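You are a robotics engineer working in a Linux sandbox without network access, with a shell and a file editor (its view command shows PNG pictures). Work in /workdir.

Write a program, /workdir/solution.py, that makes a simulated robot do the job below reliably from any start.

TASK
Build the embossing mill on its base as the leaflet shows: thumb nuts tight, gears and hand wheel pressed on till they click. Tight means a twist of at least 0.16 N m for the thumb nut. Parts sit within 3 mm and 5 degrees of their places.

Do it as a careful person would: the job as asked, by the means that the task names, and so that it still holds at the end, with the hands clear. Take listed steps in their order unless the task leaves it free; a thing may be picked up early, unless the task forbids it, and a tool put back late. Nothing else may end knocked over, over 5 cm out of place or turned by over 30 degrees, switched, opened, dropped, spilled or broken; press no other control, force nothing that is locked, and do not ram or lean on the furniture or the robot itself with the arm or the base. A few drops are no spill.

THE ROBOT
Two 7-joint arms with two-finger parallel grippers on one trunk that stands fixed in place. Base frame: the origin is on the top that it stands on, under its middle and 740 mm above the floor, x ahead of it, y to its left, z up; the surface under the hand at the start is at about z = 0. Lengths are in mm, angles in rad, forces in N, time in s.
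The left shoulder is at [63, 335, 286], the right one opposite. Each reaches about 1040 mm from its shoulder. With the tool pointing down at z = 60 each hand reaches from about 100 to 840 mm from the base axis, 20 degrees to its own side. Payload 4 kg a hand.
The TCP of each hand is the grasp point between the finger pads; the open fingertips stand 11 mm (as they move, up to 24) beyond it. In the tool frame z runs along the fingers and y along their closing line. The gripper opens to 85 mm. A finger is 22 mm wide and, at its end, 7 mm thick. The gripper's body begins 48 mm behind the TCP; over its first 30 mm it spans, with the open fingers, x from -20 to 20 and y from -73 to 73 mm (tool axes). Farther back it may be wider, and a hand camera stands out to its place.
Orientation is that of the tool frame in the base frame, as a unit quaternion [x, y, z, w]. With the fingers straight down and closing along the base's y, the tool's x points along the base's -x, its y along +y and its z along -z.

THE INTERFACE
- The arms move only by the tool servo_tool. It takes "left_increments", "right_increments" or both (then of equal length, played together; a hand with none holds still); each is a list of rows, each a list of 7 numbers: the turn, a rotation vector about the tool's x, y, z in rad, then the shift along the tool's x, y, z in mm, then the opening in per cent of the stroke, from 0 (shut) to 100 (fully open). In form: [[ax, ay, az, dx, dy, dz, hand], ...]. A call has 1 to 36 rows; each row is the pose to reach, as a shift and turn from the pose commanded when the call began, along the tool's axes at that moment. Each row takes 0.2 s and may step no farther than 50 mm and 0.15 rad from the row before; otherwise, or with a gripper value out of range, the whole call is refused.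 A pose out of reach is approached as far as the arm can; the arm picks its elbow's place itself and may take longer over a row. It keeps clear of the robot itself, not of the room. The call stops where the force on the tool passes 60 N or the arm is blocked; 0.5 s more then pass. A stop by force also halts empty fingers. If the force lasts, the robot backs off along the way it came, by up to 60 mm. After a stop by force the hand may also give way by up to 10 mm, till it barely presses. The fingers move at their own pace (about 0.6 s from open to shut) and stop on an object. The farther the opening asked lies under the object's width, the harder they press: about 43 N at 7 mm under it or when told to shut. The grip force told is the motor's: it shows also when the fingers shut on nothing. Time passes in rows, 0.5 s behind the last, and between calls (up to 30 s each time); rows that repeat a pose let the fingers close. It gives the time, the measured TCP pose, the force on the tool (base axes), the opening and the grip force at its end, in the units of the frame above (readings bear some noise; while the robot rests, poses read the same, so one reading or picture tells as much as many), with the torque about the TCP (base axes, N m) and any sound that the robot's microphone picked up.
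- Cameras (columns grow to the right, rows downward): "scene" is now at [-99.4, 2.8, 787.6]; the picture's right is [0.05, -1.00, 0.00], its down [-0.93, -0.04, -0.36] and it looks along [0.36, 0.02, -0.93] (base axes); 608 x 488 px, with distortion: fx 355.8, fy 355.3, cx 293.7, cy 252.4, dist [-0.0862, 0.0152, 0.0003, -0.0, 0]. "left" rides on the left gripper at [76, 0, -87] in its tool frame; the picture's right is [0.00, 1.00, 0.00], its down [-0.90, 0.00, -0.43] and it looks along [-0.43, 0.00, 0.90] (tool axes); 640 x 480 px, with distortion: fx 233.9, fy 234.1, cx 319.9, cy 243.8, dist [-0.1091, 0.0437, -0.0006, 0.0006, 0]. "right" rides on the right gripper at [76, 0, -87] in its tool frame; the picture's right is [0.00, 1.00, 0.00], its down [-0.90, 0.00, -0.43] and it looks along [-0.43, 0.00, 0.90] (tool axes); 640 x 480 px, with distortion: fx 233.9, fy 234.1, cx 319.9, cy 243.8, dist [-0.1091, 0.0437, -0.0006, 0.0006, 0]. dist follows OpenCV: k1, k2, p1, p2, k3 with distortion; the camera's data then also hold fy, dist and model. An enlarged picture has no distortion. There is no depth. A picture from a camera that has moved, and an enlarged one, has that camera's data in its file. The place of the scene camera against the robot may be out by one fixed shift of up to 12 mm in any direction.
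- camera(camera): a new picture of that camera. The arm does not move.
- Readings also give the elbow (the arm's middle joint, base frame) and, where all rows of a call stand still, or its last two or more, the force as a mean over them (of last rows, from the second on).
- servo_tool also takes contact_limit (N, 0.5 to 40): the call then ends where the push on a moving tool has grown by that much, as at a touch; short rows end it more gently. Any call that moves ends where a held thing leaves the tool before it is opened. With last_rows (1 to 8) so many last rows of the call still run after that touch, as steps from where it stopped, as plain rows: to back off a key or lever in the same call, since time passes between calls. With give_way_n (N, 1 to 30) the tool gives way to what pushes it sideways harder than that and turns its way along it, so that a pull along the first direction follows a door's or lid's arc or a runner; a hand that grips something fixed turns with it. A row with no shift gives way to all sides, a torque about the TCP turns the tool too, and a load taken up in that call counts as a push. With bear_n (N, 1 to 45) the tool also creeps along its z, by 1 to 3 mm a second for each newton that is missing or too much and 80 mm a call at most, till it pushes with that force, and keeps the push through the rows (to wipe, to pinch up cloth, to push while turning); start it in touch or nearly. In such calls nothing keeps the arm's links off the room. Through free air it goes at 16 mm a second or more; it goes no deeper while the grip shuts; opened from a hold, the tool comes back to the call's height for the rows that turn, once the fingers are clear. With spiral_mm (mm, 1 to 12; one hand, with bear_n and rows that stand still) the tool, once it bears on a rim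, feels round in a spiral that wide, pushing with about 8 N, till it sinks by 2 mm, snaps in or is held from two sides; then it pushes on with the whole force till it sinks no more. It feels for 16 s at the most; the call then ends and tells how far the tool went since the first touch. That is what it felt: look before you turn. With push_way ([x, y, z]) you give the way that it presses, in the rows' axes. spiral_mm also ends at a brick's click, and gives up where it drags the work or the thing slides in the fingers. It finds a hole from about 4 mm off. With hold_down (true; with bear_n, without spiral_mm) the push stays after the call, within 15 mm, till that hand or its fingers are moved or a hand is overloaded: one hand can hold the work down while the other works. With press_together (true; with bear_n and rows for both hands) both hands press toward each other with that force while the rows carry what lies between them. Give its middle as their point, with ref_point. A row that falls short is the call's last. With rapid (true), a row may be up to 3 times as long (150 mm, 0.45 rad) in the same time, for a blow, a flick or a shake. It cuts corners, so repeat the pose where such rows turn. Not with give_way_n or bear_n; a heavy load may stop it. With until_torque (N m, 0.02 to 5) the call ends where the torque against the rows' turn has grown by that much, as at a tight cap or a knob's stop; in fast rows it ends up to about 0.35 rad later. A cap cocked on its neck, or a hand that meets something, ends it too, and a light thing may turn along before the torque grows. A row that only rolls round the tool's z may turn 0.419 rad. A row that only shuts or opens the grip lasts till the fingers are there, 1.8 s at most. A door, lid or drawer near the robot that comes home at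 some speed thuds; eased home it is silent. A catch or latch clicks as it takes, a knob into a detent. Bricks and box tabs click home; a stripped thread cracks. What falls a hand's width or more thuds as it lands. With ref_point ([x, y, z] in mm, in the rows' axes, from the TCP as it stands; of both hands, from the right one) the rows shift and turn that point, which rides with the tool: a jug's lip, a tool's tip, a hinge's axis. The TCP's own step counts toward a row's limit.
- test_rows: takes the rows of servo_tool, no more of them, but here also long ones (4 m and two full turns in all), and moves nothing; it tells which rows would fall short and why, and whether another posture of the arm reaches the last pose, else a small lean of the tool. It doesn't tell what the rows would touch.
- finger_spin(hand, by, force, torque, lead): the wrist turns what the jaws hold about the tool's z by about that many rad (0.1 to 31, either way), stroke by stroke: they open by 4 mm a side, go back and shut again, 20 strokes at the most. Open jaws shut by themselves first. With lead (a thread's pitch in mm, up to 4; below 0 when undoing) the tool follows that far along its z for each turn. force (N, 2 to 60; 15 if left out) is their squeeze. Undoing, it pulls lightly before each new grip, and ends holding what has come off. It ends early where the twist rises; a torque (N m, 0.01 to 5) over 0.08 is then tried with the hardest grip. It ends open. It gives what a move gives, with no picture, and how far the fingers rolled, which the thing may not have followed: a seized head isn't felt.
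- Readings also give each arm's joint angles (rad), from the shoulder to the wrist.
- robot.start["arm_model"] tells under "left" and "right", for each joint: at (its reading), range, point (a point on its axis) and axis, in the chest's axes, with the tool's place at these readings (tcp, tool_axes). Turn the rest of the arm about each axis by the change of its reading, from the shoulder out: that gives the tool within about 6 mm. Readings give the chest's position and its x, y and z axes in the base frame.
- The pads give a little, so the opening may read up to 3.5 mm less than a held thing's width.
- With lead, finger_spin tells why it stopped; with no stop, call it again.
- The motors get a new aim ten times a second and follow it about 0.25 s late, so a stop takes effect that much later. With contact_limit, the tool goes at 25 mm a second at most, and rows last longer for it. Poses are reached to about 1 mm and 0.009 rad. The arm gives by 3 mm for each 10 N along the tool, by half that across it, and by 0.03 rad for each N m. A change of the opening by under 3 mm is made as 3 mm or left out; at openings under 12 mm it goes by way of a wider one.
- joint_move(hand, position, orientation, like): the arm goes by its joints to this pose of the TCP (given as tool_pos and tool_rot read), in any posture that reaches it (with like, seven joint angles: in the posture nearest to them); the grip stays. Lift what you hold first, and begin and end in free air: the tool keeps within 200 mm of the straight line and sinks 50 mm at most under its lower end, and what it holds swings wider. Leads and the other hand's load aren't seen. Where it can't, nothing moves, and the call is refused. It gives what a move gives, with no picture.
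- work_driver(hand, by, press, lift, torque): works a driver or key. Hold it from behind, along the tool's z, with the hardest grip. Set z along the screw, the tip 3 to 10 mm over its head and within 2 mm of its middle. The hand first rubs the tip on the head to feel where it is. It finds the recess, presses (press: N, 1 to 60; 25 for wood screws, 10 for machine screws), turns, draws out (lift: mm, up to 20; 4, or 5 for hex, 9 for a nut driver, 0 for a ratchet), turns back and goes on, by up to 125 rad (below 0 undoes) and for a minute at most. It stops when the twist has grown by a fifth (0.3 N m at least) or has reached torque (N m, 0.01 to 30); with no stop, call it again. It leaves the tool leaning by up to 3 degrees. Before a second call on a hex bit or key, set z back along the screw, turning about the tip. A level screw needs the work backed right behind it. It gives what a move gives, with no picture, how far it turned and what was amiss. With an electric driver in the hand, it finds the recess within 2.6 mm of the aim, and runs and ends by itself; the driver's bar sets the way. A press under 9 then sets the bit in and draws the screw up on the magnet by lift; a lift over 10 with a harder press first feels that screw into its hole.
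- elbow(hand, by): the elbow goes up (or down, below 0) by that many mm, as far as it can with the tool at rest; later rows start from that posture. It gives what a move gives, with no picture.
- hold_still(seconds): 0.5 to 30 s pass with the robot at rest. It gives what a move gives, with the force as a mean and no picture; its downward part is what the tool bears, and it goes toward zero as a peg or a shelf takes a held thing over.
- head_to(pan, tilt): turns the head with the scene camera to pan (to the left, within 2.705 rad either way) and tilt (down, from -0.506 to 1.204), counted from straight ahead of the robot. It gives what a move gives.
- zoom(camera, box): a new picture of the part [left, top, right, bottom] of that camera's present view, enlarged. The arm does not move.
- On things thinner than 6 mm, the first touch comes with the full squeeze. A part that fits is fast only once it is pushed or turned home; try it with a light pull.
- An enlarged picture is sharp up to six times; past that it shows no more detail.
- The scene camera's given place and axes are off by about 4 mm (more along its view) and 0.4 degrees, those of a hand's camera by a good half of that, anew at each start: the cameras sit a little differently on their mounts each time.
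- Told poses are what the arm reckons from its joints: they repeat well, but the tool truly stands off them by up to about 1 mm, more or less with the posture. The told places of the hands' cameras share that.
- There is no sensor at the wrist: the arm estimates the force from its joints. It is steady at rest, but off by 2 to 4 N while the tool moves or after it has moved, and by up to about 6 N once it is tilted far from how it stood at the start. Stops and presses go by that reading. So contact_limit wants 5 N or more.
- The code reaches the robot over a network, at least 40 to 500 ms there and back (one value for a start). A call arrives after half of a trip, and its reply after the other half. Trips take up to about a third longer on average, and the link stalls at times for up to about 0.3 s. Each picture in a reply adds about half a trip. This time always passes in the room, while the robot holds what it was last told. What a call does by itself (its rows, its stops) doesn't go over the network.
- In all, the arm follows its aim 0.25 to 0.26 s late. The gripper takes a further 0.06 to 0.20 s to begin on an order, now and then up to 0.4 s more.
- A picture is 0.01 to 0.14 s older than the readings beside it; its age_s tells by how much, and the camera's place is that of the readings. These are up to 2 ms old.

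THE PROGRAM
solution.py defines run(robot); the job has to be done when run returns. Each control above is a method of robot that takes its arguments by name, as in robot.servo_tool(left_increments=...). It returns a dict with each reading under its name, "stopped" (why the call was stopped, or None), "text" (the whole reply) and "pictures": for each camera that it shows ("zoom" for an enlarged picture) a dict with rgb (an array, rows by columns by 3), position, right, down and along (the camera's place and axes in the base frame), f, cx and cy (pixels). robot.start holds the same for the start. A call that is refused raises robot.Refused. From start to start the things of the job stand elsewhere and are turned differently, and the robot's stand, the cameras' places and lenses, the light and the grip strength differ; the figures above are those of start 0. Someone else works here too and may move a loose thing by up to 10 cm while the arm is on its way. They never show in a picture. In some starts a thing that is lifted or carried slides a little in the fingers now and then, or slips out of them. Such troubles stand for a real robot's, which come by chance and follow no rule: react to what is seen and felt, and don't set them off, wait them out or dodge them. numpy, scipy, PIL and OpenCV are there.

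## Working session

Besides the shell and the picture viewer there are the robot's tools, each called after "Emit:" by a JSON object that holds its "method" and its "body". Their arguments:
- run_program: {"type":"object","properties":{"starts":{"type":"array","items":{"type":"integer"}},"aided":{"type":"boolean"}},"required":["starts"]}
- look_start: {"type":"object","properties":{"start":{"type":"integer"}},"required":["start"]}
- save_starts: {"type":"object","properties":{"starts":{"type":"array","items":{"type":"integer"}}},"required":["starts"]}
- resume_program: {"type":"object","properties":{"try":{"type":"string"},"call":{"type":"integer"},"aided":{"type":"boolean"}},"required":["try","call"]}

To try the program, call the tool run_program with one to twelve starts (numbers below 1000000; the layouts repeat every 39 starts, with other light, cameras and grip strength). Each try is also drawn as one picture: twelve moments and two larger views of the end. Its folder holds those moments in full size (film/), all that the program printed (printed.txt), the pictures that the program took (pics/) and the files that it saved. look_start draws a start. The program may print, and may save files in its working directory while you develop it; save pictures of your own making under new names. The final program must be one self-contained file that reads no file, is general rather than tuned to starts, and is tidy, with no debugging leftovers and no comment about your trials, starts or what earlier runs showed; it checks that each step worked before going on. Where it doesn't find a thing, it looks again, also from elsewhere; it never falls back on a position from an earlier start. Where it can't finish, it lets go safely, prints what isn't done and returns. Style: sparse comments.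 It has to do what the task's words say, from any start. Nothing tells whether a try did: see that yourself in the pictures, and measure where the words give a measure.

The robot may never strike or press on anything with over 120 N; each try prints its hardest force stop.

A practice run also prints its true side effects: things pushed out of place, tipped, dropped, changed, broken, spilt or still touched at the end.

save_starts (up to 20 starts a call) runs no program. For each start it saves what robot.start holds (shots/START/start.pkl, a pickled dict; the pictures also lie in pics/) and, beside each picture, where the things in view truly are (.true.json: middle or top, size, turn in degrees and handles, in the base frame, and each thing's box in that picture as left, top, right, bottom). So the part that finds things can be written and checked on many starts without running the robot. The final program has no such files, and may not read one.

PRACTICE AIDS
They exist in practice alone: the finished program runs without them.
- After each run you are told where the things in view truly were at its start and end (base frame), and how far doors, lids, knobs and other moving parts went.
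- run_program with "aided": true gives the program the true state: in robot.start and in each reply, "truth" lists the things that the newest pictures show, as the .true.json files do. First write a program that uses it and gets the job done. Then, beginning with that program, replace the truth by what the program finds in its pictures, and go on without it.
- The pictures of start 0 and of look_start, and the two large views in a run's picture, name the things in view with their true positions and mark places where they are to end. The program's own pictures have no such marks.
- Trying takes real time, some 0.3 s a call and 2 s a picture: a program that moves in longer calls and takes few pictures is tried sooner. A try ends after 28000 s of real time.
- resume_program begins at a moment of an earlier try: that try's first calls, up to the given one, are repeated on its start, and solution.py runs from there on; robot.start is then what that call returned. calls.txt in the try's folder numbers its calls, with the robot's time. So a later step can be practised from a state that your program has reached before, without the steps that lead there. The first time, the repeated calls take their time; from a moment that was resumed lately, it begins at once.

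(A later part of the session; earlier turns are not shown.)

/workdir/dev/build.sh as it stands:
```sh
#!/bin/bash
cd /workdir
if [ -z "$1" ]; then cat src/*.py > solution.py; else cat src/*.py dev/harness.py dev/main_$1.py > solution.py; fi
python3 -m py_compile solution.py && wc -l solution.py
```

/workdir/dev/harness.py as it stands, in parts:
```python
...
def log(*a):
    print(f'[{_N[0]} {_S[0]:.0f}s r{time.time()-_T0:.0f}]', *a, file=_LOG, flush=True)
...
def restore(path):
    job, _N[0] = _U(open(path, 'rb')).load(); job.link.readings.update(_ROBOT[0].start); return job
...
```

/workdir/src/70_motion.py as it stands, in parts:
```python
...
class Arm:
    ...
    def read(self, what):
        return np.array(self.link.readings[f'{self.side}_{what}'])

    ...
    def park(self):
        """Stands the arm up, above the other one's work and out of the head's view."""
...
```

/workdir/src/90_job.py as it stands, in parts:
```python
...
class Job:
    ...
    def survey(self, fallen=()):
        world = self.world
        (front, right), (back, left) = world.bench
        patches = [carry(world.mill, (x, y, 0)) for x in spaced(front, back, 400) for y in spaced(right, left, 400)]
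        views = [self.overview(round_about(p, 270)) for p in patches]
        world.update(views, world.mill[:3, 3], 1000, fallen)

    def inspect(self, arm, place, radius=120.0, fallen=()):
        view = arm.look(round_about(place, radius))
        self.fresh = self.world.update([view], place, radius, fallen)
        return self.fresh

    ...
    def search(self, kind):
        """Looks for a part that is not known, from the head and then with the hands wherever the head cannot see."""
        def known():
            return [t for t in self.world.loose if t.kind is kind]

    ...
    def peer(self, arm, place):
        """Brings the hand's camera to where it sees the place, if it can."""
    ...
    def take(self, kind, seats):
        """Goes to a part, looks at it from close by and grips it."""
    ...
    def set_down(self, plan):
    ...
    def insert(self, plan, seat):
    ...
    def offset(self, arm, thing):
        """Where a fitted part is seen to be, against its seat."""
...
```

```bash
cd /workdir && cat src/90_job.py dev/harness.py dev/main_steps.py dev/load.py dev/feas.py
```

```text
# ---------------------------------------------------------------- the job

class Job:
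    def __init__(self, robot):
        self.link = Link(robot)
        self.world = World(robot.start['head pan, tilt'][0])
        self.head = Camera(self.link, 'scene')
        self.arms = left, right = [Arm(self.link, side, self.world) for side in ('left', 'right')]
        left.other, right.other = right, left
        self.fresh = []

    def overview(self, points=None, furnished=True):
        blockers = self.world.mast + [body for arm in self.arms for body in arm.bodies()]
        return self.head.view(points, blockers + (self.world.furniture + self.world.built) * furnished)

    def use(self, arm):
        arm.other.park()
        return arm

    def calibrate(self, arm):
        """Fits the hand camera's true seat, and the base, to pictures of the bare base taken from all round."""
        world, views = self.world, []
        bearing = np.arctan2(*(world.mill[:2, 3] - arm.chain.shoulder[:2])[::-1]) + pi
        way = 1 if (arm.q[6] * arm.chain.sign[6] > 0) else -1
        for yaw, tilt, distance in ((-2.3, 0, 330), (-0.8, 0.3, 270), (0.8, -0.2, 290), (2.3, 0.15, 260)):
            try:
                arm.travel(arm.viewpoint(carry(world.mill, 40 * Z), upright(bearing + way * yaw, tilt), distance))
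            except Trouble:
                continue
            views.append(arm.look(carry(world.mill, BASE.shape.corners * 1.1), mill=False))
        if len(views) < 2:
            raise Trouble(f'the {arm.side} hand cannot look at the base')
        start = shift(*world.mill[:2, 3], 0) @ turn(Z * rotvec(world.mill)[2])

        def poses(x):
            return [v.told @ inv(nudge(x[6:])) @ inv(v.told) @ start @ nudge(x[:6]) for v in views]

        x = align(views, BASE.shape, poses, [12, 12, 0.4, 0.002, 0.002, 0.03, 3, 3, 3, 0.006, 0.006, 0.006], [14, 10, 7, 5, 3, 2, 1.5, 1, 0.6])
        if np.mean([edge_score(v, BASE.shape, T)[0] for v, T in zip(views, poses(x))]) < 0.4:
            raise Trouble('the base does not fit its pictures')
        arm.camera.correction, world.mill = nudge(x[6:]), start @ nudge(x[:6])
        for view in views:
            view.pose = view.told @ arm.camera.correction
        return views

    def prepare(self):
        world = self.world
        whole = self.overview(furnished=False)
        world.mill = world.find_base(whole)
        close = self.overview(carry(world.mill, BASE.shape.corners * 1.3), False)
        world.mill = seen = fit_pose([close], BASE.shape, world.mill, [4, 4, 4, 0.005, 0.005, 0.02], [4, 3, 2, 1.5])
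        world.face_triangle([close])
        world.find_room(whole)
        for arm in reversed(self.arms):
            world.face_triangle(self.calibrate(self.use(arm)))
        self.arms[0].park()
        seen = min((seen @ T for T in HALF_TURN), key=lambda T: norm(rotvec(inv(T) @ world.mill)))
        self.head.correction = inv(close.told) @ world.mill @ inv(seen) @ close.told
        world.find_room(self.overview(furnished=False))
        self.survey()
        rollers = [t.pose for t in world.things if t.kind in (PLAIN_ROLLER, PATTERNED_ROLLER)]
        if len(rollers) == 2 and norm(rollers[0][:3, 3] - rollers[1][:3, 3]) < 90:
            middle = (rollers[0][:2, 3] + rollers[1][:2, 3]) / 2
            world.furniture.append((CRADLE, frame(rollers[0][:3, :3], (*middle, 0))))

    def survey(self, fallen=()):
        world = self.world
        (front, right), (back, left) = world.bench
        patches = [carry(world.mill, (x, y, 0)) for x in spaced(front, back, 400) for y in spaced(right, left, 400)]
        views = [self.overview(round_about(p, 270)) for p in patches]
        world.update(views, world.mill[:3, 3], 1000, fallen)

    def inspect(self, arm, place, radius=120.0, fallen=()):
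        view = arm.look(round_about(place, radius))
        self.fresh = self.world.update([view], place, radius, fallen)
        return self.fresh

    def cheapest(self, things, *target, **options):
        best = None
        for arm, thing in itertools.product(sorted(self.arms, key=lambda a: a.parked), sorted(things, key=lambda t: t not in self.fresh)):
            extra = 0.6 * arm.parked + 0.5 * (thing not in self.fresh) + 2 * max(1.3 - thing.score, 0)
            plan = Planner(arm, thing).plan(*target, bound=best.cost - extra if best else np.inf, **options)
            best = plan._replace(cost=plan.cost + extra) if plan else best
        return best

    def clearings(self, thing):
        """Two open places on the bench, handy for the arms, as frames turned all round."""
        spots = np.array([(x, y, 10) for x in range(150, 560, 25) for y in range(-500, 501, 25)], float)
        spots = spots[self.world.over_bench(spots, 90)]
        room = distances(spots, self.world.obstacles(thing), 200) - thing.kind.shape.radius
        shoulders = np.array([norm(spots[:, :2] - arm.chain.shoulder[:2], axis=1) for arm in self.arms])
        cost = np.maximum(70 - room, 0) / 10 + np.maximum(280 - shoulders.min(0), 0) / 20 + norm(spots - thing.middle, axis=1) / 300
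        first = spots[cost.argmin()]
        second = spots[np.argmin(cost + 100 * (norm(spots - first, axis=1) < 150))]
        return [shift(*spot[:2], 0) @ T for spot in (first, second) for T in rolls(Z, 8)]

    def choose(self, kind, seats):
        """A plan that brings a part of this kind to one of the seats or, failing that, to a better place on the bench."""
        things = [t for t in self.world.loose if t.kind is kind]
        if not things:
            things = self.search(kind)
        plan = self.cheapest(things, [self.world.mill @ s for s in seats], kind.twins, kind.entry, kind.drop, centred=kind is NUT)
        if plan:
            return plan, min(seats, key=lambda s: norm(self.world.mill @ s - plan.seat))
        for thing, rest in itertools.product(things, kind.rests):
            plan = self.cheapest([thing], self.clearings(thing), [rest @ T for T in kind.twins], 20, 0)
            if plan:
                return plan, None
        raise Trouble(f'no hand can take the {kind.name}')

    def search(self, kind):
        """Looks for a part that is not known, from the head and then with the hands wherever the head cannot see."""
        def known():
            return [t for t in self.world.loose if t.kind is kind]

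        for arm in self.arms:
            arm.park()
        self.survey([kind])
        (front, right), (back, left) = self.world.bench
        places = [carry(self.world.mill, (x, y, 0)) for x in spaced(front, back - 100, 230) for y in spaced(right, left, 240)]
        places.sort(key=lambda p: min(norm(p[:2] - 1.3 * arm.chain.shoulder[:2]) + 150 * (arm is not self.usual_arm(kind)) for arm in self.arms))
        for place in places:
            if known():
                break
            for arm in sorted(self.arms, key=lambda a: norm(place - a.chain.shoulder)):
                if self.peer(arm, place):
                    self.inspect(arm, place, 220, [kind])
                    break
        if not known():
            raise Trouble(f'no {kind.name} is to be found')
        return known()

    def usual_arm(self, kind):
        return self.arms[[k for k, _ in STEPS].index(kind) > 6]

    def peer(self, arm, place):
        """Brings the hand's camera to where it sees the place, if it can."""
        bearing = np.arctan2(*(place - arm.chain.shoulder)[1::-1]) + pi
        for tilt, yaw, distance in itertools.product((0, -0.5), (0, 0.9, -0.9, 1.8, -1.8), (330, 400)):
            pose = arm.viewpoint(place, upright(bearing + yaw, tilt), distance)
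            if len(arm.options(pose, [], arm.obstacles(whole=False))[0]):
                try:
                    self.use(arm).travel(pose, opening=85)
                    return True
                except Trouble:
                    pass
        return False

    def take(self, kind, seats):
        """Goes to a part, looks at it from close by and grips it."""
        self.fresh = []
        for _ in range(7):
            plan, seat = self.choose(kind, seats)
            arm, thing = self.use(plan.arm), plan.thing
            pick = thing.pose @ plan.grasp.pose
            above = shift(0, 0, LOOK_HEIGHT) @ pick
            off = inv(arm.tool) @ above
            if thing in self.fresh and norm(off[:3, 3]) < 50 and norm(rotvec(off)) < 0.4:
                break
            arm.travel(above, [pick], plan.opening)
            if not any(t.kind is kind for t in self.inspect(arm, thing.middle)):
                self.inspect(arm, thing.middle, 220, [kind])
        else:
            raise Trouble(f'the {kind.name} cannot be approached')
        over = kind.height(thing.pose) + 8 - carry(pick, hand_shape(round(plan.opening)).corners)[:, 2].min()
        arm.straight(*[above] * bool(norm(off[:3, 3]) > 4 or norm(rotvec(off)) > 0.05), shift(0, 0, over) @ pick, opening=plan.opening)
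        if not arm.straight(pick, contact_limit=9):
            raise Trouble(f'something is in the way of the fingers at the {kind.name}')
        arm.grip(max(plan.grasp.width - 9, 0))
        if abs(arm.gap - plan.grasp.width + 1.5) > 3.5:
            raise Trouble(f'the fingers did not close on the {kind.name}')
        arm.load, arm.held = thing, inv(plan.grasp.pose)
        return plan, seat

    def sight_load(self, arm):
        """Finds how the part sits in the fingers."""
        kind = arm.load.kind
        view = arm.look(carry(arm.load.pose @ shift(kind.shape.mid), 1.25 * (kind.shape.corners - kind.shape.mid)))
        tool, found = arm.tool, []
        for pivot, reach in ((0, 3), (0, 8), (0.15, 6), (-0.15, 6), (0.35, 6), (-0.35, 6)):
            for look in kind.lookalikes if kind.span < pi else HALF_TURN[:1]:
                pose = tool @ shift(0, 0, 15) @ turn(Y * pivot) @ shift(0, 0, -15) @ arm.held @ look
                reaches = [r for r in (8, 6, 4.5, 3, 2, 1.5, 1, 0.6) if r <= reach]
                pose = fit_pose([view], kind.shape, pose, [reach, 0.3, reach, 0.006, 0.02 * reach, 0.006], reaches, tool)
                found.append((edge_score(view, kind.shape, pose)[0] - 0.03 * (reach > 3), pose))
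            if max(f[0] for f in found) > 0.6:
                break
        score, pose = max(found, key=lambda f: f[0])
        arm.load.pose, arm.held = pose, inv(tool) @ pose
        return score

    def sight_mill(self, arm):
        """The base as this hand sees it from here, which takes out the arm's own small errors."""
        view = arm.look(carry(self.world.mill, BASE.shape.corners), mill=False)
        others = self.world.built[1:] + ([arm.load.body] if arm.load else [])
        return fit_pose([view], BASE.shape, self.world.mill, [0.8, 0.8, 0.4, 0.001, 0.001, 0.003], [2, 1.5, 1, 0.6], others=others)

    def let_go(self, arm, width, away):
        arm.load = None
        arm.grip(width + RELEASE_SPARE)
        arm.straight(shift(away) @ arm.tool, settle=1)

    def set_down(self, plan):
        arm, thing = plan.arm, plan.thing
        place = plan.seat @ plan.twin
        arm.travel(shift(0, 0, 30) @ place @ inv(arm.held), [place @ inv(arm.held)])
        self.sight_load(arm)
        arm.straight(shift(0, 0, 6) @ place @ inv(arm.held))
        arm.straight(shift(0, 0, -0.5) @ place @ inv(arm.held), step=2, contact_limit=6)
        self.let_go(arm, plan.grasp.width, 70 * Z)

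    def insert(self, plan, seat):
        arm, thing, kind = plan.arm, plan.thing, plan.thing.kind
        mill = self.world.mill

        def tool_at(height):
            return mill @ seat @ shift(0, 0, height) @ plan.twin @ inv(arm.held)

        def height():
            return (inv(mill @ seat) @ thing.pose @ inv(plan.twin))[2, 3]

        arm.travel(tool_at(kind.entry + HOVER), [tool_at(plan.release)])
        for attempt in range(4):
            self.sight_load(arm)
            mill = self.sight_mill(arm)
            arm.straight(tool_at(kind.entry + 3), settle=1)
            if self.lower(arm, kind, tool_at, height, plan):
                break
            arm.straight(shift((mill @ seat)[:3, 2] * (kind.entry + HOVER - height())) @ arm.tool, settle=2)
        else:
            raise Trouble(f'the {kind.name} does not go onto its seat')
        self.let_go(arm, plan.grasp.width, (mill @ seat)[:3, 2] * (kind.entry + HOVER - height()))
        thing.pose, thing.seat = self.world.mill @ seat @ plan.twin, seat

    def lower(self, arm, kind, tool_at, height, plan):
        end = plan.release + 0.4
        arm.straight(tool_at(max(end, kind.entry - 7)), step=2.5, contact_limit=8)
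        if height() > max(end, kind.entry - 7) + 2:
            return False
        if height() > end + 1:
            arm.straight(tool_at(end), contact_limit=15)
        return height() < end + 2.5

    def offset(self, arm, thing):
        """Where a fitted part is seen to be, against its seat."""
        kind, seat = thing.kind, self.world.mill @ thing.seat
        view = arm.look(carry(thing.pose @ shift(kind.shape.mid), 1.4 * (kind.shape.corners - kind.shape.mid)), mill=False)
        others = [body for body in self.world.built if body[1] is not thing.pose]
        found = []
        for height in (0, 4, 9, 15):
            pose = fit_pose([view], kind.shape, shift(seat[:3, 2] * height) @ thing.pose, [1, 1, 2, 0.02, 0.02, 0.01], [2.5, 2, 1.5, 1, 0.6], seat, others)
            found.append((edge_score(view, kind.shape, pose, others)[0] - 0.04 * (height > 0), pose))
        score, pose = max(found, key=lambda f: f[0])
        return score, inv(thing.pose) @ pose

    def fit(self, kind, seats):
        for attempt in range(6):
            plan, seat = self.take(kind, seats)
            if seat is None:
                self.set_down(plan)
                continue
            self.insert(plan, seat)
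            self.offset(plan.arm, plan.thing)
            return seat
        raise Trouble(f'the {kind.name} could not be fitted')

    def open_seats(self, seats):
        return [s for s in seats if not any(t.seat is not None and np.allclose(t.seat, s) for t in self.world.things)]


# ======== dev harness
import pickle, time, os, traceback, sys
np.set_printoptions(precision=2, suppress=True, linewidth=200)
_LOG = sys.stdout if '_OFFLINE' in globals() else open('log.txt', 'w'); _N = [0]; _T0 = time.time(); _S = [0.0]; _ROBOT = [None]
def log(*a):
    print(f'[{_N[0]} {_S[0]:.0f}s r{time.time()-_T0:.0f}]', *a, file=_LOG, flush=True)
_print = print
def print(*a, **k):
    if 'file' in k: _print(*a, **k)
    elif '_OFFLINE' in globals(): _print(*a, **k)
    else: log('PRINT', *a)
def pv(T): return np.r_[T[:3, 3], np.degrees(rotvec(T))]
_call = Link.__call__
def _logged(self, control, **arguments):
    try: r = _call(self, control, **arguments)
    except Trouble as e: log('REFUSED', e); raise
    _N[0] += 1; _S[0] = r.get('time_s', _S[0])
    if control == 'zoom':
        p = dict(r['pictures']['zoom']); p['rgb'] = cv2.imencode('.jpg', p['rgb'], [1, 97])[1]; p['readings'] = {k: v for k, v in self.readings.items() if k not in ('pictures', 'text', 'arm_model')}
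        pickle.dump(p, open(f'z{_N[0]}.pkl', 'wb')); log('zoom', arguments['camera'], arguments['box'])
    else:
        h = arguments.get('hand') or ('left' if 'left_increments' in arguments else 'right')
        n = len(arguments.get(h + '_increments', ()))
        R = self.readings
        log(control, h, n, {k: v for k, v in arguments.items() if 'increments' not in k and k not in ('hand', 'position', 'orientation')}, R[h + '_tool_pos'], 'gap', R[h + '_finger_gap'], 'F', R[h + '_wrist_force'], 'STOP ' + r['stopped'] if r['stopped'] else '', ('SOUND ' + str(r['sound'])) if r.get('sound') else '')
        if control not in ('servo_tool',) or r['stopped'] or set(arguments) - {h + '_increments', 'contact_limit'} or 'click' in r['text'] or 'thud' in r['text']: log('   text:', ' | '.join(l for l in r['text'].split('\n') if not l.startswith(('left_', 'right_', 'chest', 'head', 'time_s'))))
    return r
Link.__call__ = _logged
class _P(pickle.Pickler):
    def persistent_id(self, o):
        if o is _ROBOT[0]: return '@robot'
        if isinstance(o, (type, Kind, Shape)):
            for k, v in globals().items():
                if v is o: return k
class _U(pickle.Unpickler):
    def persistent_load(self, k): return _ROBOT[0] if k == '@robot' else globals()[k]
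def save(job, name):
    job.link.readings.pop('pictures', None)
    _P(open(name + '.ck', 'wb')).dump((job, _N[0])); log('CKPT', name, 'call', _N[0])
def restore(path):
    job, _N[0] = _U(open(path, 'rb')).load(); job.link.readings.update(_ROBOT[0].start); return job
_update = World.update
def _upd(self, views, near, reach, *a, **k):
    seen = _update(self, views, near, reach, *a, **k)
    log('update', len(self.loose), [(t.kind.name, *t.middle.round(1).tolist(), round(float(np.degrees(rotvec(t.pose)[2]))), round(float(t.score), 2)) for t in seen])
    return seen
World.update = _upd

def _wrap(cls, name, fmt):
    f = getattr(cls, name)
    def g(self, *a, **k):
        t = time.time(); r = f(self, *a, **k); log(name, fmt(self, r, *a, **k), f'({time.time()-t:.1f}s)'); return r
    setattr(cls, name, g)
_wrap(Job, 'choose', lambda s, r, *a: (r[0].thing.kind.name, r[0].arm.side, round(float(r[0].cost), 2), 'grasp', pv(r[0].grasp.pose), 'tilt', round(float(np.degrees(np.arccos(np.clip(-(r[0].thing.pose @ r[0].grasp.pose)[2, 2], -1, 1))))), 'open', r[0].opening, 'rel', round(float(r[0].release), 1), 'RELOCATE' if r[1] is None else r[1][:3, 3]))
_sl = Job.sight_load
def _sl2(self, arm):
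    h = arm.held; r = _sl(self, arm); c = arm.load.kind.shape.mid
    log('sight_load', r if r is None else np.round(r, 2), 'moved', carry(arm.held, c) - carry(h, c), np.degrees(rotvec(arm.held @ inv(h)))); return r
Job.sight_load = _sl2
_wrap(Job, 'sight_mill', lambda s, r, *a: pv(inv(s.world.mill) @ r))
_wrap(Job, 'offset', lambda s, r, arm, t: (t.kind.name, round(float(r[0]), 2), pv(r[1])))
def run(robot):
    _ROBOT[0] = robot
    cfg = eval(open('/workdir/dev/cfg.txt').read())
    try:
        if cfg.get('from'): job = restore('/workdir/runs/' + cfg['from'] + '.ck')
        else:
            job = Job(robot); job.prepare(); save(job, 'prepared')
            log('mill', pv(job.world.mill), 'bench', job.world.bench.ravel(), 'corr', [pv(c.correction) for c in (job.arms[0].camera, job.arms[1].camera, job.head)])
        n = 0
        for kind, seats in STEPS:
            for _ in seats:
                n += 1
                if n > cfg.get('upto', 20): return
                if sum(t.seat is not None for t in job.world.things) >= n: continue
                log('=====', n, kind.name)
                job.fit(kind, job.open_seats(seats)); save(job, f'p{n}')
    except Exception:
        log(traceback.format_exc()); _print('EXC')
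import sys,pickle,glob,time,json
for f in sorted(glob.glob('/workdir/src/*.py')): exec(compile(open(f).read(),f,'exec'))
sys.path.insert(0,'/workdir/dev'); from mont import mont
np.set_printoptions(precision=2,suppress=True,linewidth=160)
def L(n,d='runs/007_start5'): return pickle.load(open(f'/workdir/{d}/{n}.pkl','rb'))
def draw(v,items,k=1.0,others=()):
    im=cv2.resize(v.image[:,:,::-1].astype(np.uint8),None,fx=k,fy=k,interpolation=cv2.INTER_CUBIC)
    for shape,T in items:
        e=shape.outline(carry(inv(T),v.eye)); W=carry(T,e[:,:3]); W=W[v.shows(W,others)]
        for u in v.project(W): cv2.circle(im,tuple((((u+.5)*k-.5)*8).astype(int)),6,(0,0,255) ,-1,cv2.LINE_AA,3)
    return im
def fakezoom(p,box=None):
    H,W=p['rgb'].shape[:2]; box=np.array(box if box is not None else (0,0,W,H),float)
    K=np.array([[p['f'],0,p['cx']],[0,p['fy'],p['cy']],[0,0,1]]); k=W/(box[2]-box[0])
    K2=np.array([[p['f']*k,0,(p['cx']-box[0])*k],[0,p['f']*k,(p['cy']-box[1])*k],[0,0,1]])
    m=cv2.initUndistortRectifyMap(K,np.array(p['dist']),None,K2,(W,int((box[3]-box[1])*k)),cv2.CV_32FC1)
    q={n:p[n] for n in('position','right','down','along')}; q.update(f=K2[0,0],cx=K2[0,2],cy=K2[1,2],rgb=cv2.remap(p['rgb'],*m,cv2.INTER_CUBIC))
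    return q
PAL=dict(bench=(200,150,100),white=(255,255,255),grey=(150,150,150),steel=(120,120,120),black=(0,0,0),green=(0,200,0),red=(0,0,255),brass=(0,120,160),yellow=(0,255,255),blue=(255,0,0),pink=(255,0,255))
def classes(c):
    n=list(c.fits); i=np.argmax([c.fits[k] for k in n],0); return np.array([PAL[k] for k in n],np.uint8)[i]

_OFFLINE=1
exec(open('/workdir/dev/harness.py').read())
class _R:
    start={}
    class Refused(Exception): pass
_ROBOT[0]=_R()
def rundir(s): return s if '/' in str(s) else sorted(glob.glob(f'/workdir/runs/*_start{s}'))[-1]
def zpic(d,n):
    p=pickle.load(open(f'{rundir(d)}/z{n}.pkl','rb')); p['rgb']=cv2.imdecode(p['rgb'],1); return p
def zview(job,d,n,cam,mill=True):
    p=zpic(d,n); job.link.readings.update(p['readings']); w=job.world
    c=job.head if cam=='scene' else [a for a in job.arms if a.side==cam][0].camera
    return View(p,c.correction,w.mast+[b for a in job.arms for b in a.bodies()]+(w.furniture+w.built)*mill)
exec(open('/workdir/dev/load.py').read())
KINDS={k.name:k for k,_ in STEPS}
def fake(s):
    st=pickle.load(open(f'/workdir/shots/{s}/start.pkl','rb')); _ROBOT[0].start=st; job=Job(_ROBOT[0]); w=job.world
    d=pickle.load(open(f'/workdir/dev/worlds/{s}.pkl','rb')); w.mill=d['mill']; w.set_room(np.array([[-350,-600],[450,600.]])); w.furniture=[(LEAFLET,d['leaf'])]
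    w.things=[Thing(KINDS[n],T) for n,T in d['things']]
    for k,seats in STEPS:
        while sum(t.kind is k for t in w.things)<len(seats): w.things.append(Thing(k,shift(440,-420-60*len(w.things)%3+w.mill[1,3]*.5+70*(20-len(w.things)),0)@k.rests[0])); w.things[-1].made=1
    for a in job.arms: a.parked=True
    return job
if __name__=='__main__':
  for s in map(int,sys.argv[1:]):
    job=fake(s); w=job.world; out=[]; T0=time.time(); last=None
    for kind,seats in STEPS:
        for seat in seats:
            t0=time.time(); best=None
            for arm in sorted(job.arms,key=lambda a:a is not last):
                for th in [t for t in w.loose if t.kind is kind]:
                    extra=0.5*(arm is not last)
                    p=Planner(arm,th).plan([w.mill@seat],kind.twins,kind.entry,kind.drop,(best.cost if best else np.inf)-extra,centred=kind is NUT)
                    if p: best=p._replace(cost=p.cost+extra)
            if best is None:
                th=[t for t in w.loose if t.kind is kind][0]; out.append(f'**{kind.name}{"(made)"*hasattr(th,"made")} {th.middle[:2].round()} {time.time()-t0:.0f}s**'); th.pose=w.mill@seat
            else:
                th=best.thing; last=best.arm; T=th.pose@best.grasp.pose; tilt=np.degrees(np.arccos(-T[2,2]))
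                out.append(f'{kind.name.split()[0][:4]}:{best.arm.side[0]}{best.cost:.1f}'+(f't{tilt:.0f}' if tilt>1 else '')+(f'r{best.release:.0f}' if best.release else '')+(f'({time.time()-t0:.0f}s)' if time.time()-t0>5 else ''))
                th.pose=best.seat@best.twin
            th.seat=seat
    print(s,f'{time.time()-T0:.0f}s',' '.join(out),flush=True)
```

```bash
cd /workdir && ls runs | tail -5 && ls runs/012_start17 | head -80 && grep -v '] zoom' runs/012_start17/log.txt | cut -c1-230 | tail -50; ls view start0/pics
```

```text
009_start12
009_start30
010_start12
011_start12
012_start17
calls.txt
film
film.png
log.txt
p1.ck
p2.ck
p3.ck
p4.ck
p5.ck
pics
prepared.ck
printed.txt
solution.py
z1.pkl
z102.pkl
z105.pkl
z11.pkl
z110.pkl
z111.pkl
z116.pkl
z118.pkl
z14.pkl
z16.pkl
z18.pkl
z2.pkl
z20.pkl
z22.pkl
z23.pkl
z24.pkl
z25.pkl
z26.pkl
z27.pkl
z28.pkl
z30.pkl
z35.pkl
z36.pkl
z42.pkl
z44.pkl
z49.pkl
z5.pkl
z50.pkl
z56.pkl
z59.pkl
z64.pkl
z65.pkl
z7.pkl
z71.pkl
z73.pkl
z78.pkl
z84.pkl
z89.pkl
z9.pkl
z90.pkl
z95.pkl
z96.pkl
[102 263s r337] offset ('side cheek', 0.89, array([ 0.26,  0.31, -0.94, -0.12, -0.58, -0.16])) (0.6s)
[102 263s r337] CKPT p4 call 102
[102 263s r337] ===== 5 plain roller
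[102 263s r344] choose ('plain roller', 'left', 3.46, 'grasp', array([ -0.  , -15.  ,  17.62, 127.28, 127.28,  -0.  ]), 'tilt', 0, 'open', 39, 'rel', 21.5, array([ 0.,  0., 54.])) (7.5s)
[103 279s r354] servo_tool left 36 {} [497.7, -37.0, 147.2] gap 38.7 F [0.8, -0.9, 1.8]  
[104 280s r355] servo_tool left 5 {} [430.9, 1.3, 123.0] gap 38.7 F [0.7, -0.9, 0.6]  
[105 280s r357] update 17 [('patterned roller', 502.8, 12.2, 21.5, 2, 1.36), ('plain roller', 432.1, 0.2, 21.3, 2, 1.11)]
[105 280s r364] choose ('plain roller', 'left', 2.97, 'grasp', array([  -0.  ,  -15.01,   17.63, -127.26, -127.26,   -0.05]), 'tilt', 0, 'open', 47, 'rel', 21.5, array([ 0.,  0., 54.])) (7.1s)
[106 290s r370] servo_tool left 2 {} [432.0, -0.5, 66.6] gap 46.9 F [2.4, -0.4, 1.3]  
[107 292s r371] servo_tool left 1 {'contact_limit': 9} [432.1, 0.5, 39.3] gap 46.9 F [1.1, -1.5, 2.0]  
[108 293s r372] servo_tool left 1 {'contact_limit': 40} [432.2, 0.6, 39.5] gap 31.2 F [1.1, -1.4, 2.2]  
[109 297s r376] servo_tool left 13 {} [296.6, -3.7, 102.2] gap 31.2 F [1.3, 0.3, -1.9]  
[110 297s r377] sight_load 0.61 moved [-0.59 -0.25 -2.1 ] [-0.   -0.04 -0.26]
[111 297s r378] sight_mill [ 0.07 -0.81  0.19 -0.06 -0.   -0.02] (0.7s)
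[112 298s r379] servo_tool left 2 {} [296.6, -4.9, 96.1] gap 31.2 F [-0.4, 0.0, -1.8]  
[113 299s r380] servo_tool left 2 {'contact_limit': 8} [296.8, -4.6, 91.3] gap 31.2 F [1.3, 0.1, -0.9]  
[114 301s r382] servo_tool left 1 {'contact_limit': 40} [296.9, -4.7, 91.8] gap 38.1 F [0.9, 0.2, 2.1]  
[115 302s r383] servo_tool left 2 {} [296.4, -4.5, 102.4] gap 38.1 F [-0.5, -1.3, 0.8]  
[116 302s r384] offset ('plain roller', 0.73, array([-0.09, -0.37,  6.22, -0.1 , -0.  , -0.12])) (0.6s)
[116 302s r384] CKPT p5 call 116
[116 302s r384] ===== 6 white bearing
[116 302s r384] choose ('white bearing', 'left', 0.59, 'grasp', array([  0.01,   0.  ,  44.58, 180.  ,   0.  ,  -0.02]), 'tilt', 0, 'open', np.float64(36.0), 'rel', 0.0, array([ 0., 70., 54.])) (0.4s)
[117 307s r387] servo_tool left 19 {} [408.6, 471.6, 129.2] gap 37.6 F [0.7, 0.0, 2.1]  
[118 307s r388] update 15 [('white bearing', 411.2, 470.9, 20.7, 115, 1.62)]
[118 307s r389] choose ('white bearing', 'left', 0.04, 'grasp', array([ -0.03,   0.  ,  44.59, 180.  ,   0.  ,   0.11]), 'tilt', 0, 'open', np.float64(36.0), 'rel', 0.0, array([ 0., 70., 54.])) (0.2s)
[119 309s r390] servo_tool left 2 {} [412.1, 470.6, 70.7] gap 37.6 F [0.9, -1.0, 2.0]  
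[120 311s r391] servo_tool left 1 {'contact_limit': 9} [410.6, 471.1, 46.0] gap 37.6 F [2.0, 0.0, 2.6]  
[121 312s r392] servo_tool left 1 {'contact_limit': 40} [410.7, 471.1, 46.0] gap 20.0 F [1.9, 0.4, 2.6]  
[122 314s r394] servo_tool left 5 {} [410.7, 471.6, 187.7] gap 10.8 F [-0.7, -0.4, 1.6] STOP stopped in row 4 (left hand): the held thing left the tool; the commanded pose is now the measured one 
[122 314s r394]    text: left joints allow a turn about the tool's z of: [2.793, -4.363] | stopped in row 4 (left hand): the held thing left the tool; the commanded pose is now the measured one
[122 314s r394] Traceback (most recent call last):
  File "solution.py", line 1531, in run
    job.fit(kind, job.open_seats(seats)); save(job, f'p{n}')
    ~~~~~~~^^^^^^^^^^^^^^^^^^^^^^^^^^^^^
  File "solution.py", line 1446, in fit
    self.insert(plan, seat)
    ~~~~~~~~~~~^^^^^^^^^^^^
  File "solution.py", line 1406, in insert
    arm.travel(tool_at(kind.entry + HOVER), [tool_at(plan.release)])
    ~~~~~~~~~~^^^^^^^^^^^^^^^^^^^^^^^^^^^^^^^^^^^^^^^^^^^^^^^^^^^^^^
  File "solution.py", line 1039, in travel
    self.play(poses, opening)
    ~~~~~~~~~^^^^^^^^^^^^^^^^
  File "solution.py", line 964, in play
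    self.check_load()
    ~~~~~~~~~~~~~~~^^
  File "solution.py", line 977, in check_load
    raise Slipped(f'the {self.load.kind.name} left the fingers')
<run_path>.Slipped: the white bearing left the fingers

start0/pics:
000_left.json
000_left.png
000_right.json
000_right.png
000_scene.json
000_scene.png

view:
a.jpg
a.png
b.jpg
c.jpg
m0.jpg
m9.jpg
t0.jpg
t1.jpg
```

View /workdir/start0/pics/000_scene.png

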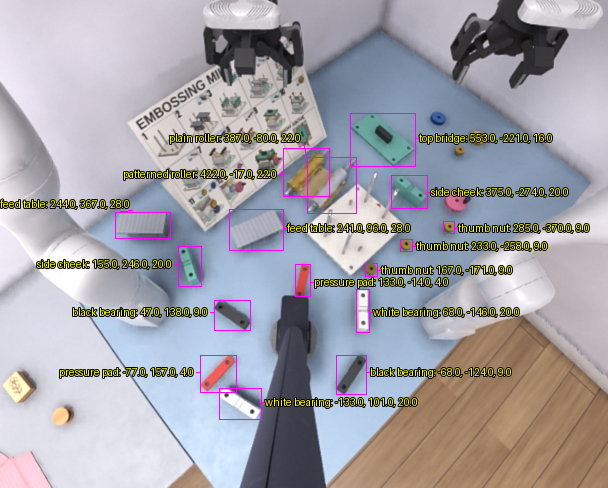

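```bash
cd /workdir && head -5 runs/012_start17/calls.txt | cut -c1-200; sed -n 112,124p runs/012_start17/calls.txt | cut -c1-200; cat dev/cfg.txt
python3 - <<'E'
import re
p='/workdir/src/90_job.py'; s=open(p).read()
s=s.replace('''        self.fresh = []

    def overview''','''        self.fresh, self.last_seen = [], None

    def overview''')
s=s.replace('''        for arm in self.arms:
            arm.park()
        self.survey([kind])
''','''        for arm in sorted(self.arms, key=lambda a: a.parked) if self.last_seen is not None else ():
            if not known() and self.peer(arm, self.last_seen):
                self.inspect(arm, self.last_seen, 220, [kind])
        self.last_seen = None
        if known():
            return known()
        for arm in self.arms:
            arm.park()
        self.survey([kind])
''')
s=s.replace('''        for attempt in range(6):
            plan, seat = self.take(kind, seats)
            if seat is None:
                self.set_down(plan)
                continue
            self.insert(plan, seat)
            self.offset(plan.arm, plan.thing)
            return seat
''','''        for attempt in range(6):
            plan, seat = self.take(kind, seats)
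            try:
                if seat is None:
                    self.set_down(plan)
                    continue
                self.insert(plan, seat)
            except Slipped:
                self.last_seen, plan.arm.load = plan.thing.middle * (1, 1, 0), None
                self.world.things.remove(plan.thing)
                self.search(kind)
                continue
            self.offset(plan.arm, plan.thing)
            return seat
''')
open(p,'w').write(s)
p='/workdir/dev/main_steps.py'; s=open(p).read()
s=s.replace("job = restore('/workdir/runs/' + cfg['from'] + '.ck')","job = restore('/workdir/runs/' + cfg['from'] + '.ck'); job.last_seen = None")
open(p,'w').write(s)
E
echo "dict(upto=13, **{'from':'012_start17/p5'})" > dev/cfg.txt; dev/build.sh steps
```

```text
1 0.1 s zoom
2 2.3 s zoom
3 6.3 s servo_tool
4 8.5 s servo_tool
5 8.7 s zoom
112 298.2 s servo_tool
113 299.3 s servo_tool
114 300.8 s servo_tool
115 301.9 s servo_tool
116 302.1 s zoom
117 307.2 s servo_tool
118 307.4 s zoom
119 309.2 s servo_tool
120 310.9 s servo_tool
121 312.1 s servo_tool
122 313.6 s servo_tool
dict(upto=13)
1545 solution.py
```

Emit:
{"method": "resume_program", "body": {"try": "012_start17", "call": 116}}

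```text
start 17: the program ran to its end; ended at 453 s after 60 calls; force stops 0; side effects: none; picture: runs/013_start17/film.png
truly, at the start (base frame, mm): side cheek middle [197.0, -59.0, 20.0], turned 6.0 degrees; side cheek middle [149.0, 90.0, 20.0], turned -100.0 degrees; white bearing middle [188.0, 453.0, 20.0], turned 83.0 degrees; white bearing middle [412.0, 471.0, 20.0], turned 25.0 degrees; black bearing middle [315.0, 201.0, 9.0], turned 28.0 degrees; black bearing middle [385.0, 168.0, 9.0], turned -2.0 degrees; pressure pad middle [292.0, 342.0, 4.0], turned -51.0 degrees; pressure pad middle [238.0, 182.0, 4.0], turned 166.0 degrees; feed table middle [553.0, 436.0, 28.0], turned 24.0 degrees; feed table middle [408.0, 352.0, 28.0], turned 6.0 degrees; plain roller middle [432.0, 1.0, 22.0], turned -173.0 degrees; patterned roller middle [504.0, 13.0, 22.0], turned -174.0 degrees; top bridge middle [527.0, -367.0, 16.0], turned 40.0 degrees; thumb nut middle [198.0, -161.0, 9.0], turned 80.0 degrees; thumb nut middle [380.0, -264.0, 9.0], turned -35.0 degrees; thumb nut middle [307.0, -155.0, 9.0], turned -67.0 degrees
truly, at the end (base frame, mm): side cheek middle [297.0, 80.0, 34.0], turned -90.0 degrees; side cheek middle [297.0, -60.0, 34.0], turned -90.0 degrees; white bearing middle [188.0, 453.0, 20.0], turned 83.0 degrees; white bearing middle [400.0, 476.0, 10.0], turned 71.0 degrees; black bearing middle [315.0, 201.0, 9.0], turned 28.0 degrees; black bearing middle [385.0, 168.0, 9.0], turned -2.0 degrees; pressure pad middle [292.0, 342.0, 4.0], turned -51.0 degrees; pressure pad middle [238.0, 182.0, 4.0], turned 166.0 degrees; feed table middle [348.0, 11.0, 42.0], turned 90.0 degrees; feed table middle [248.0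, 11.0, 42.0], turned 90.0 degrees; plain roller middle [297.0, -4.0, 54.0], turned 180.0 degrees; patterned roller middle [504.0, 13.0, 22.0], turned -173.0 degrees; top bridge middle [527.0, -367.0, 16.0], turned 40.0 degrees; thumb nut middle [198.0, -161.0, 9.0], turned 80.0 degrees; thumb nut middle [380.0, -264.0, 9.0], turned -35.0 degrees; thumb nut middle [307.0, -155.0, 9.0], turned -67.0 degrees
EXC
```

```bash
cd /workdir && cat > dev/l <<'E'
#!/bin/bash
# usage: dev/l RUN [tail n] [width]
d=$(ls -d /workdir/runs/$1* | tail -1)
grep -v '] zoom' $d/log.txt | sed -e 's/np.float64//g; s/array//g; s/  */ /g' | cut -c1-${3:-210} | tail -${2:-1000}
E
chmod +x dev/l; dev/l 013
```

```text
[116 0s r233] ===== 6 white bearing
[116 0s r234] choose ('white bearing', 'left', 0.59, 'grasp', ([ 0.01, 0. , 44.58, 180. , 0. , -0.02]), 'tilt', 0, 'open', (36.0), 'rel', 0.0, ([ 0., 70., 54.])) (0.6s)
[117 307s r237] servo_tool left 19 {} [408.3, 471.6, 129.3] gap 38.1 F [1.0, -0.4, 0.8] 
[118 307s r238] update 15 [('white bearing', 411.5, 470.5, 20.4, 115, 1.55)]
[118 307s r238] choose ('white bearing', 'left', 0.03, 'grasp', ([ -0. , 0. , 44.58, 180. , 0. , 0.01]), 'tilt', 0, 'open', (36.0), 'rel', 0.0, ([ 0., 70., 54.])) (0.2s)
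[119 309s r239] servo_tool left 2 {} [411.7, 470.8, 71.0] gap 38.1 F [1.4, 0.6, 0.8] 
[120 311s r240] servo_tool left 1 {'contact_limit': 9} [411.8, 470.3, 45.6] gap 37.6 F [0.6, 0.0, 1.4] 
[121 312s r241] servo_tool left 1 {'contact_limit': 40} [411.7, 470.1, 45.5] gap 20.0 F [0.6, 0.4, 1.7] 
[122 314s r243] servo_tool left 5 {} [412.6, 470.9, 188.4] gap 10.8 F [1.6, -0.4, 1.4] STOP stopped in row 4 (left hand): the held thing left the tool; the commanded pose is now the measured one 
[122 314s r243] text: left joints allow a turn about the tool's z of: [2.793, -4.363] | stopped in row 4 (left hand): the held thing left the tool; the commanded pose is now the measured one
[123 319s r246] servo_tool left 24 {} [415.6, 472.7, 232.4] gap 84.7 F [2.0, 0.1, 1.1] 
[124 319s r248] update 14 [('pressure pad', 290.3, 341.1, 3.9, 39, 1.77), ('white bearing', 404.8, 472.9, 20.1, 146, 1.61)]
[124 319s r248] choose ('white bearing', 'left', 0.62, 'grasp', ([ 0.01, 0. , 44.59, -0. , -179.98, 0. ]), 'tilt', 0, 'open', (36.0), 'rel', 0.0, ([ 0., 70., 54.])) (0.2s)
[125 324s r250] servo_tool left 10 {} [405.0, 473.2, 129.1] gap 36.1 F [1.5, 1.4, 2.0] 
[126 324s r251] update 14 [('white bearing', 404.9, 473.2, 20.6, 146, 1.61)]
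[126 324s r251] choose ('white bearing', 'left', 0.02, 'grasp', ([ 0. , 0. , 44.58, 0. , -179.99, -0. ]), 'tilt', 0, 'open', (36.0), 'rel', 0.0, ([ 0., 70., 54.])) (0.2s)
[127 326s r253] servo_tool left 2 {} [404.2, 472.4, 72.0] gap 36.1 F [1.9, 0.7, 2.7] 
[128 328s r254] servo_tool left 1 {'contact_limit': 9} [404.8, 473.3, 45.7] gap 36.1 F [0.0, -0.3, 2.9] 
[129 329s r255] servo_tool left 1 {'contact_limit': 40} [404.8, 473.3, 45.9] gap 20.0 F [0.0, 0.2, 2.9] 
[130 330s r257] servo_tool left 19 {} [405.2, 473.4, 199.0] gap 10.8 F [1.7, 0.2, 1.7] STOP stopped in row 4 (left hand): the held thing left the tool; the commanded pose is now the measured one 
[130 330s r257] text: left joints allow a turn about the tool's z of: [3.316, -5.411] | stopped in row 4 (left hand): the held thing left the tool; the commanded pose is now the measured one
[131 333s r258] servo_tool left 10 {} [408.7, 475.2, 231.9] gap 84.7 F [1.2, 0.4, 0.1] 
[132 333s r260] update 14 [('pressure pad', 290.1, 340.8, 3.9, 39, 1.77), ('white bearing', 398.9, 454.3, 10.4, 102, 1.53)]
[132 333s r267] choose ('white bearing', 'left', 0.62, 'grasp', ([ 0. , 14.15, 20. , -0.01, -127.28, 127.28]), 'tilt', 0, 'open', (56.0), 'rel', 0.0, 'RELOCATE') (6.9s)
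[133 344s r272] servo_tool left 11 {} [399.5, 453.7, 110.0] gap 56.1 F [1.6, -0.1, 0.0] 
[134 344s r274] update 14 [('white bearing', 399.4, 454.6, 10.7, 102, 1.85)]
[134 344s r280] choose ('white bearing', 'left', 0.0, 'grasp', ([ 0.02, 14.1 , 20. , -0.07, -127.25, 127.25]), 'tilt', 0, 'open', (56.0), 'rel', 0.0, 'RELOCATE') (6.7s)
[135 353s r285] servo_tool left 2 {} [399.3, 454.7, 48.2] gap 56.1 F [0.7, 0.6, 1.2] 
[136 354s r286] servo_tool left 1 {'contact_limit': 9} [399.2, 454.3, 24.7] gap 56.1 F [0.6, 1.1, 1.7] 
[137 356s r287] servo_tool left 1 {'contact_limit': 40} [399.1, 454.3, 24.9] gap 40.0 F [1.1, 1.2, 2.2] 
[138 358s r290] servo_tool left 8 {} [399.6, 474.6, 54.4] gap 40.0 F [1.1, 1.3, 1.5] 
[139 358s r290] sight_load 0.84 moved [0.27 0.04 0.12] [0.01 0.9 0.01]
[140 359s r291] servo_tool left 1 {} [399.9, 475.4, 30.2] gap 40.0 F [-0.1, 1.4, 1.1] 
[141 360s r293] servo_tool left 4 {'contact_limit': 6} [400.8, 475.6, 25.4] gap 40.0 F [0.3, -0.7, 5.6] 
[142 361s r293] servo_tool left 1 {'contact_limit': 40} [400.3, 475.7, 23.3] gap 47.3 F [2.3, -0.9, 1.5] 
[143 363s r294] servo_tool left 3 {} [400.7, 475.1, 94.0] gap 47.3 F [1.0, 0.0, 0.4] 
[143 363s r304] choose ('white bearing', 'left', 0.5, 'grasp', ([ -0.11, 13.8 , 20. , -0.53, 127.04, -127.04]), 'tilt', 0, 'open', (56.0), 'rel', 0.0, 'RELOCATE') (9.4s)
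[144 373s r309] servo_tool left 3 {} [400.4, 475.0, 109.9] gap 56.3 F [1.9, 0.3, 1.0] 
[145 373s r310] update 14 [('white bearing', 400.5, 475.0, 11.3, 101, 1.82)]
[145 373s r318] choose ('white bearing', 'left', 0.0, 'grasp', ([ -0.09, 13.87, 20. , -0.42, 127.09, -127.09]), 'tilt', 0, 'open', (56.0), 'rel', 0.0, 'RELOCATE') (8.7s)
[146 384s r324] servo_tool left 2 {} [400.5, 475.5, 48.6] gap 56.3 F [0.6, -0.5, 1.0] 
[147 385s r326] servo_tool left 1 {'contact_limit': 9} [401.0, 475.5, 26.1] gap 56.3 F [2.1, 1.0, 1.7] 
[148 386s r327] servo_tool left 1 {'contact_limit': 40} [401.0, 475.5, 26.1] gap 40.0 F [1.9, 0.9, 1.7] 
[149 389s r329] servo_tool left 9 {} [399.4, 474.6, 53.4] gap 40.0 F [0.2, 0.8, 0.1] 
[150 389s r330] sight_load 0.85 moved [-0.35 0.36 1.94] [0.04 0.55 0.03]
[151 390s r331] servo_tool left 1 {} [400.7, 474.9, 31.2] gap 40.0 F [2.2, 0.6, 0.7] 
[152 391s r332] servo_tool left 3 {'contact_limit': 6} [401.6, 475.0, 26.7] gap 40.0 F [2.0, -0.1, 2.7] 
[153 393s r333] servo_tool left 1 {'contact_limit': 40} [401.0, 475.1, 25.6] gap 47.3 F [2.8, 0.4, 0.9] 
[154 394s r334] servo_tool left 3 {} [401.1, 474.8, 96.5] gap 47.3 F [0.5, -0.8, -0.3] 
[154 394s r342] choose ('white bearing', 'left', 0.5, 'grasp', ([ -0.07, 13.98, 20. , -0.3 , 127.14, -127.14]), 'tilt', 0, 'open', (56.0), 'rel', 0.0, 'RELOCATE') (8.1s)
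[155 404s r346] servo_tool left 3 {} [400.6, 474.6, 109.5] gap 56.3 F [1.9, 0.0, 0.9] 
[156 404s r347] update 14 [('white bearing', 400.7, 475.0, 11.3, 101, 1.82)]
[156 404s r354] choose ('white bearing', 'left', 0.0, 'grasp', ([ -0.04, 14.05, 20. , -0.19, 127.19, -127.19]), 'tilt', 0, 'open', (56.0), 'rel', 0.0, 'RELOCATE') (6.8s)
[157 412s r358] servo_tool left 2 {} [401.4, 475.4, 49.2] gap 56.3 F [1.6, -0.2, 0.7] 
[158 414s r359] servo_tool left 1 {'contact_limit': 9} [400.1, 474.9, 25.6] gap 56.3 F [1.9, 0.7, 1.4] 
[159 415s r360] servo_tool left 1 {'contact_limit': 40} [400.0, 474.9, 25.7] gap 40.0 F [1.6, -0.2, 2.1] 
[160 417s r362] servo_tool left 8 {} [399.9, 474.8, 54.4] gap 40.0 F [1.1, -0.5, 0.2] 
[161 417s r363] sight_load 0.85 moved [0.24 0.33 0.76] [-0.02 0.81 0.28]
[162 418s r364] servo_tool left 1 {} [400.2, 474.7, 30.0] gap 40.0 F [1.0, 1.9, 0.4] 
[163 420s r365] servo_tool left 3 {'contact_limit': 6} [400.7, 476.1, 26.1] gap 40.0 F [2.1, -0.4, 4.0] 
[164 421s r366] servo_tool left 1 {'contact_limit': 40} [400.7, 475.8, 25.1] gap 47.3 F [2.1, 0.1, 1.2] 
[165 422s r367] servo_tool left 3 {} [400.4, 475.4, 94.7] gap 47.3 F [1.8, -0.6, 2.0] 
[165 422s r376] choose ('white bearing', 'left', 0.5, 'grasp', ([ -0.09, 13.91, 20. , -0.43, 127.09, -127.09]), 'tilt', 0, 'open', (56.0), 'rel', 0.0, 'RELOCATE') (8.9s)
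[166 432s r380] servo_tool left 3 {} [400.5, 475.8, 110.8] gap 56.3 F [1.6, 0.1, 0.3] 
[167 432s r382] update 14 [('white bearing', 400.4, 475.0, 11.3, 101, 1.82)]
[167 432s r390] choose ('white bearing', 'left', 0.0, 'grasp', ([ -0.07, 14. , 20. , -0.3 , 127.14, -127.14]), 'tilt', 0, 'open', (56.0), 'rel', 0.0, 'RELOCATE') (8.4s)
[168 442s r395] servo_tool left 2 {} [400.2, 475.6, 48.6] gap 56.3 F [0.0, -1.3, 0.9] 
[169 444s r396] servo_tool left 1 {'contact_limit': 9} [400.4, 474.9, 25.2] gap 56.3 F [1.3, 0.3, 1.9] 
[170 446s r397] servo_tool left 1 {'contact_limit': 40} [400.2, 474.9, 25.5] gap 40.0 F [1.4, 0.5, 2.6] 
[171 448s r399] servo_tool left 8 {} [399.8, 475.0, 54.5] gap 40.0 F [0.5, 1.5, 0.0] 
[172 448s r400] sight_load 0.83 moved [-0.12 0.13 0.74] [-0.05 -0.05 0.23]
[173 449s r401] servo_tool left 1 {} [401.2, 474.3, 30.0] gap 40.0 F [0.6, 0.9, 0.4] 
[174 450s r402] servo_tool left 3 {'contact_limit': 6} [400.3, 475.6, 25.6] gap 40.0 F [1.3, 1.6, 2.6] 
[175 451s r403] servo_tool left 1 {'contact_limit': 40} [400.1, 475.5, 24.7] gap 47.3 F [0.8, 2.1, 1.5] 
[176 452s r404] servo_tool left 3 {} [399.4, 475.0, 94.9] gap 47.3 F [0.6, -0.1, 1.7] 
[176 452s r404] Traceback (most recent call last):
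 File "solution.py", line 1543, in run
 job.fit(kind, job.open_seats(seats)); save(job, f'p{n}')
 ~~~~~~~^^^^^^^^^^^^^^^^^^^^^^^^^^^^^
 File "solution.py", line 1461, in fit
 raise Trouble(f'the {kind.name} could not be fitted')
<run_path>.Trouble: the white bearing could not be fitted
```

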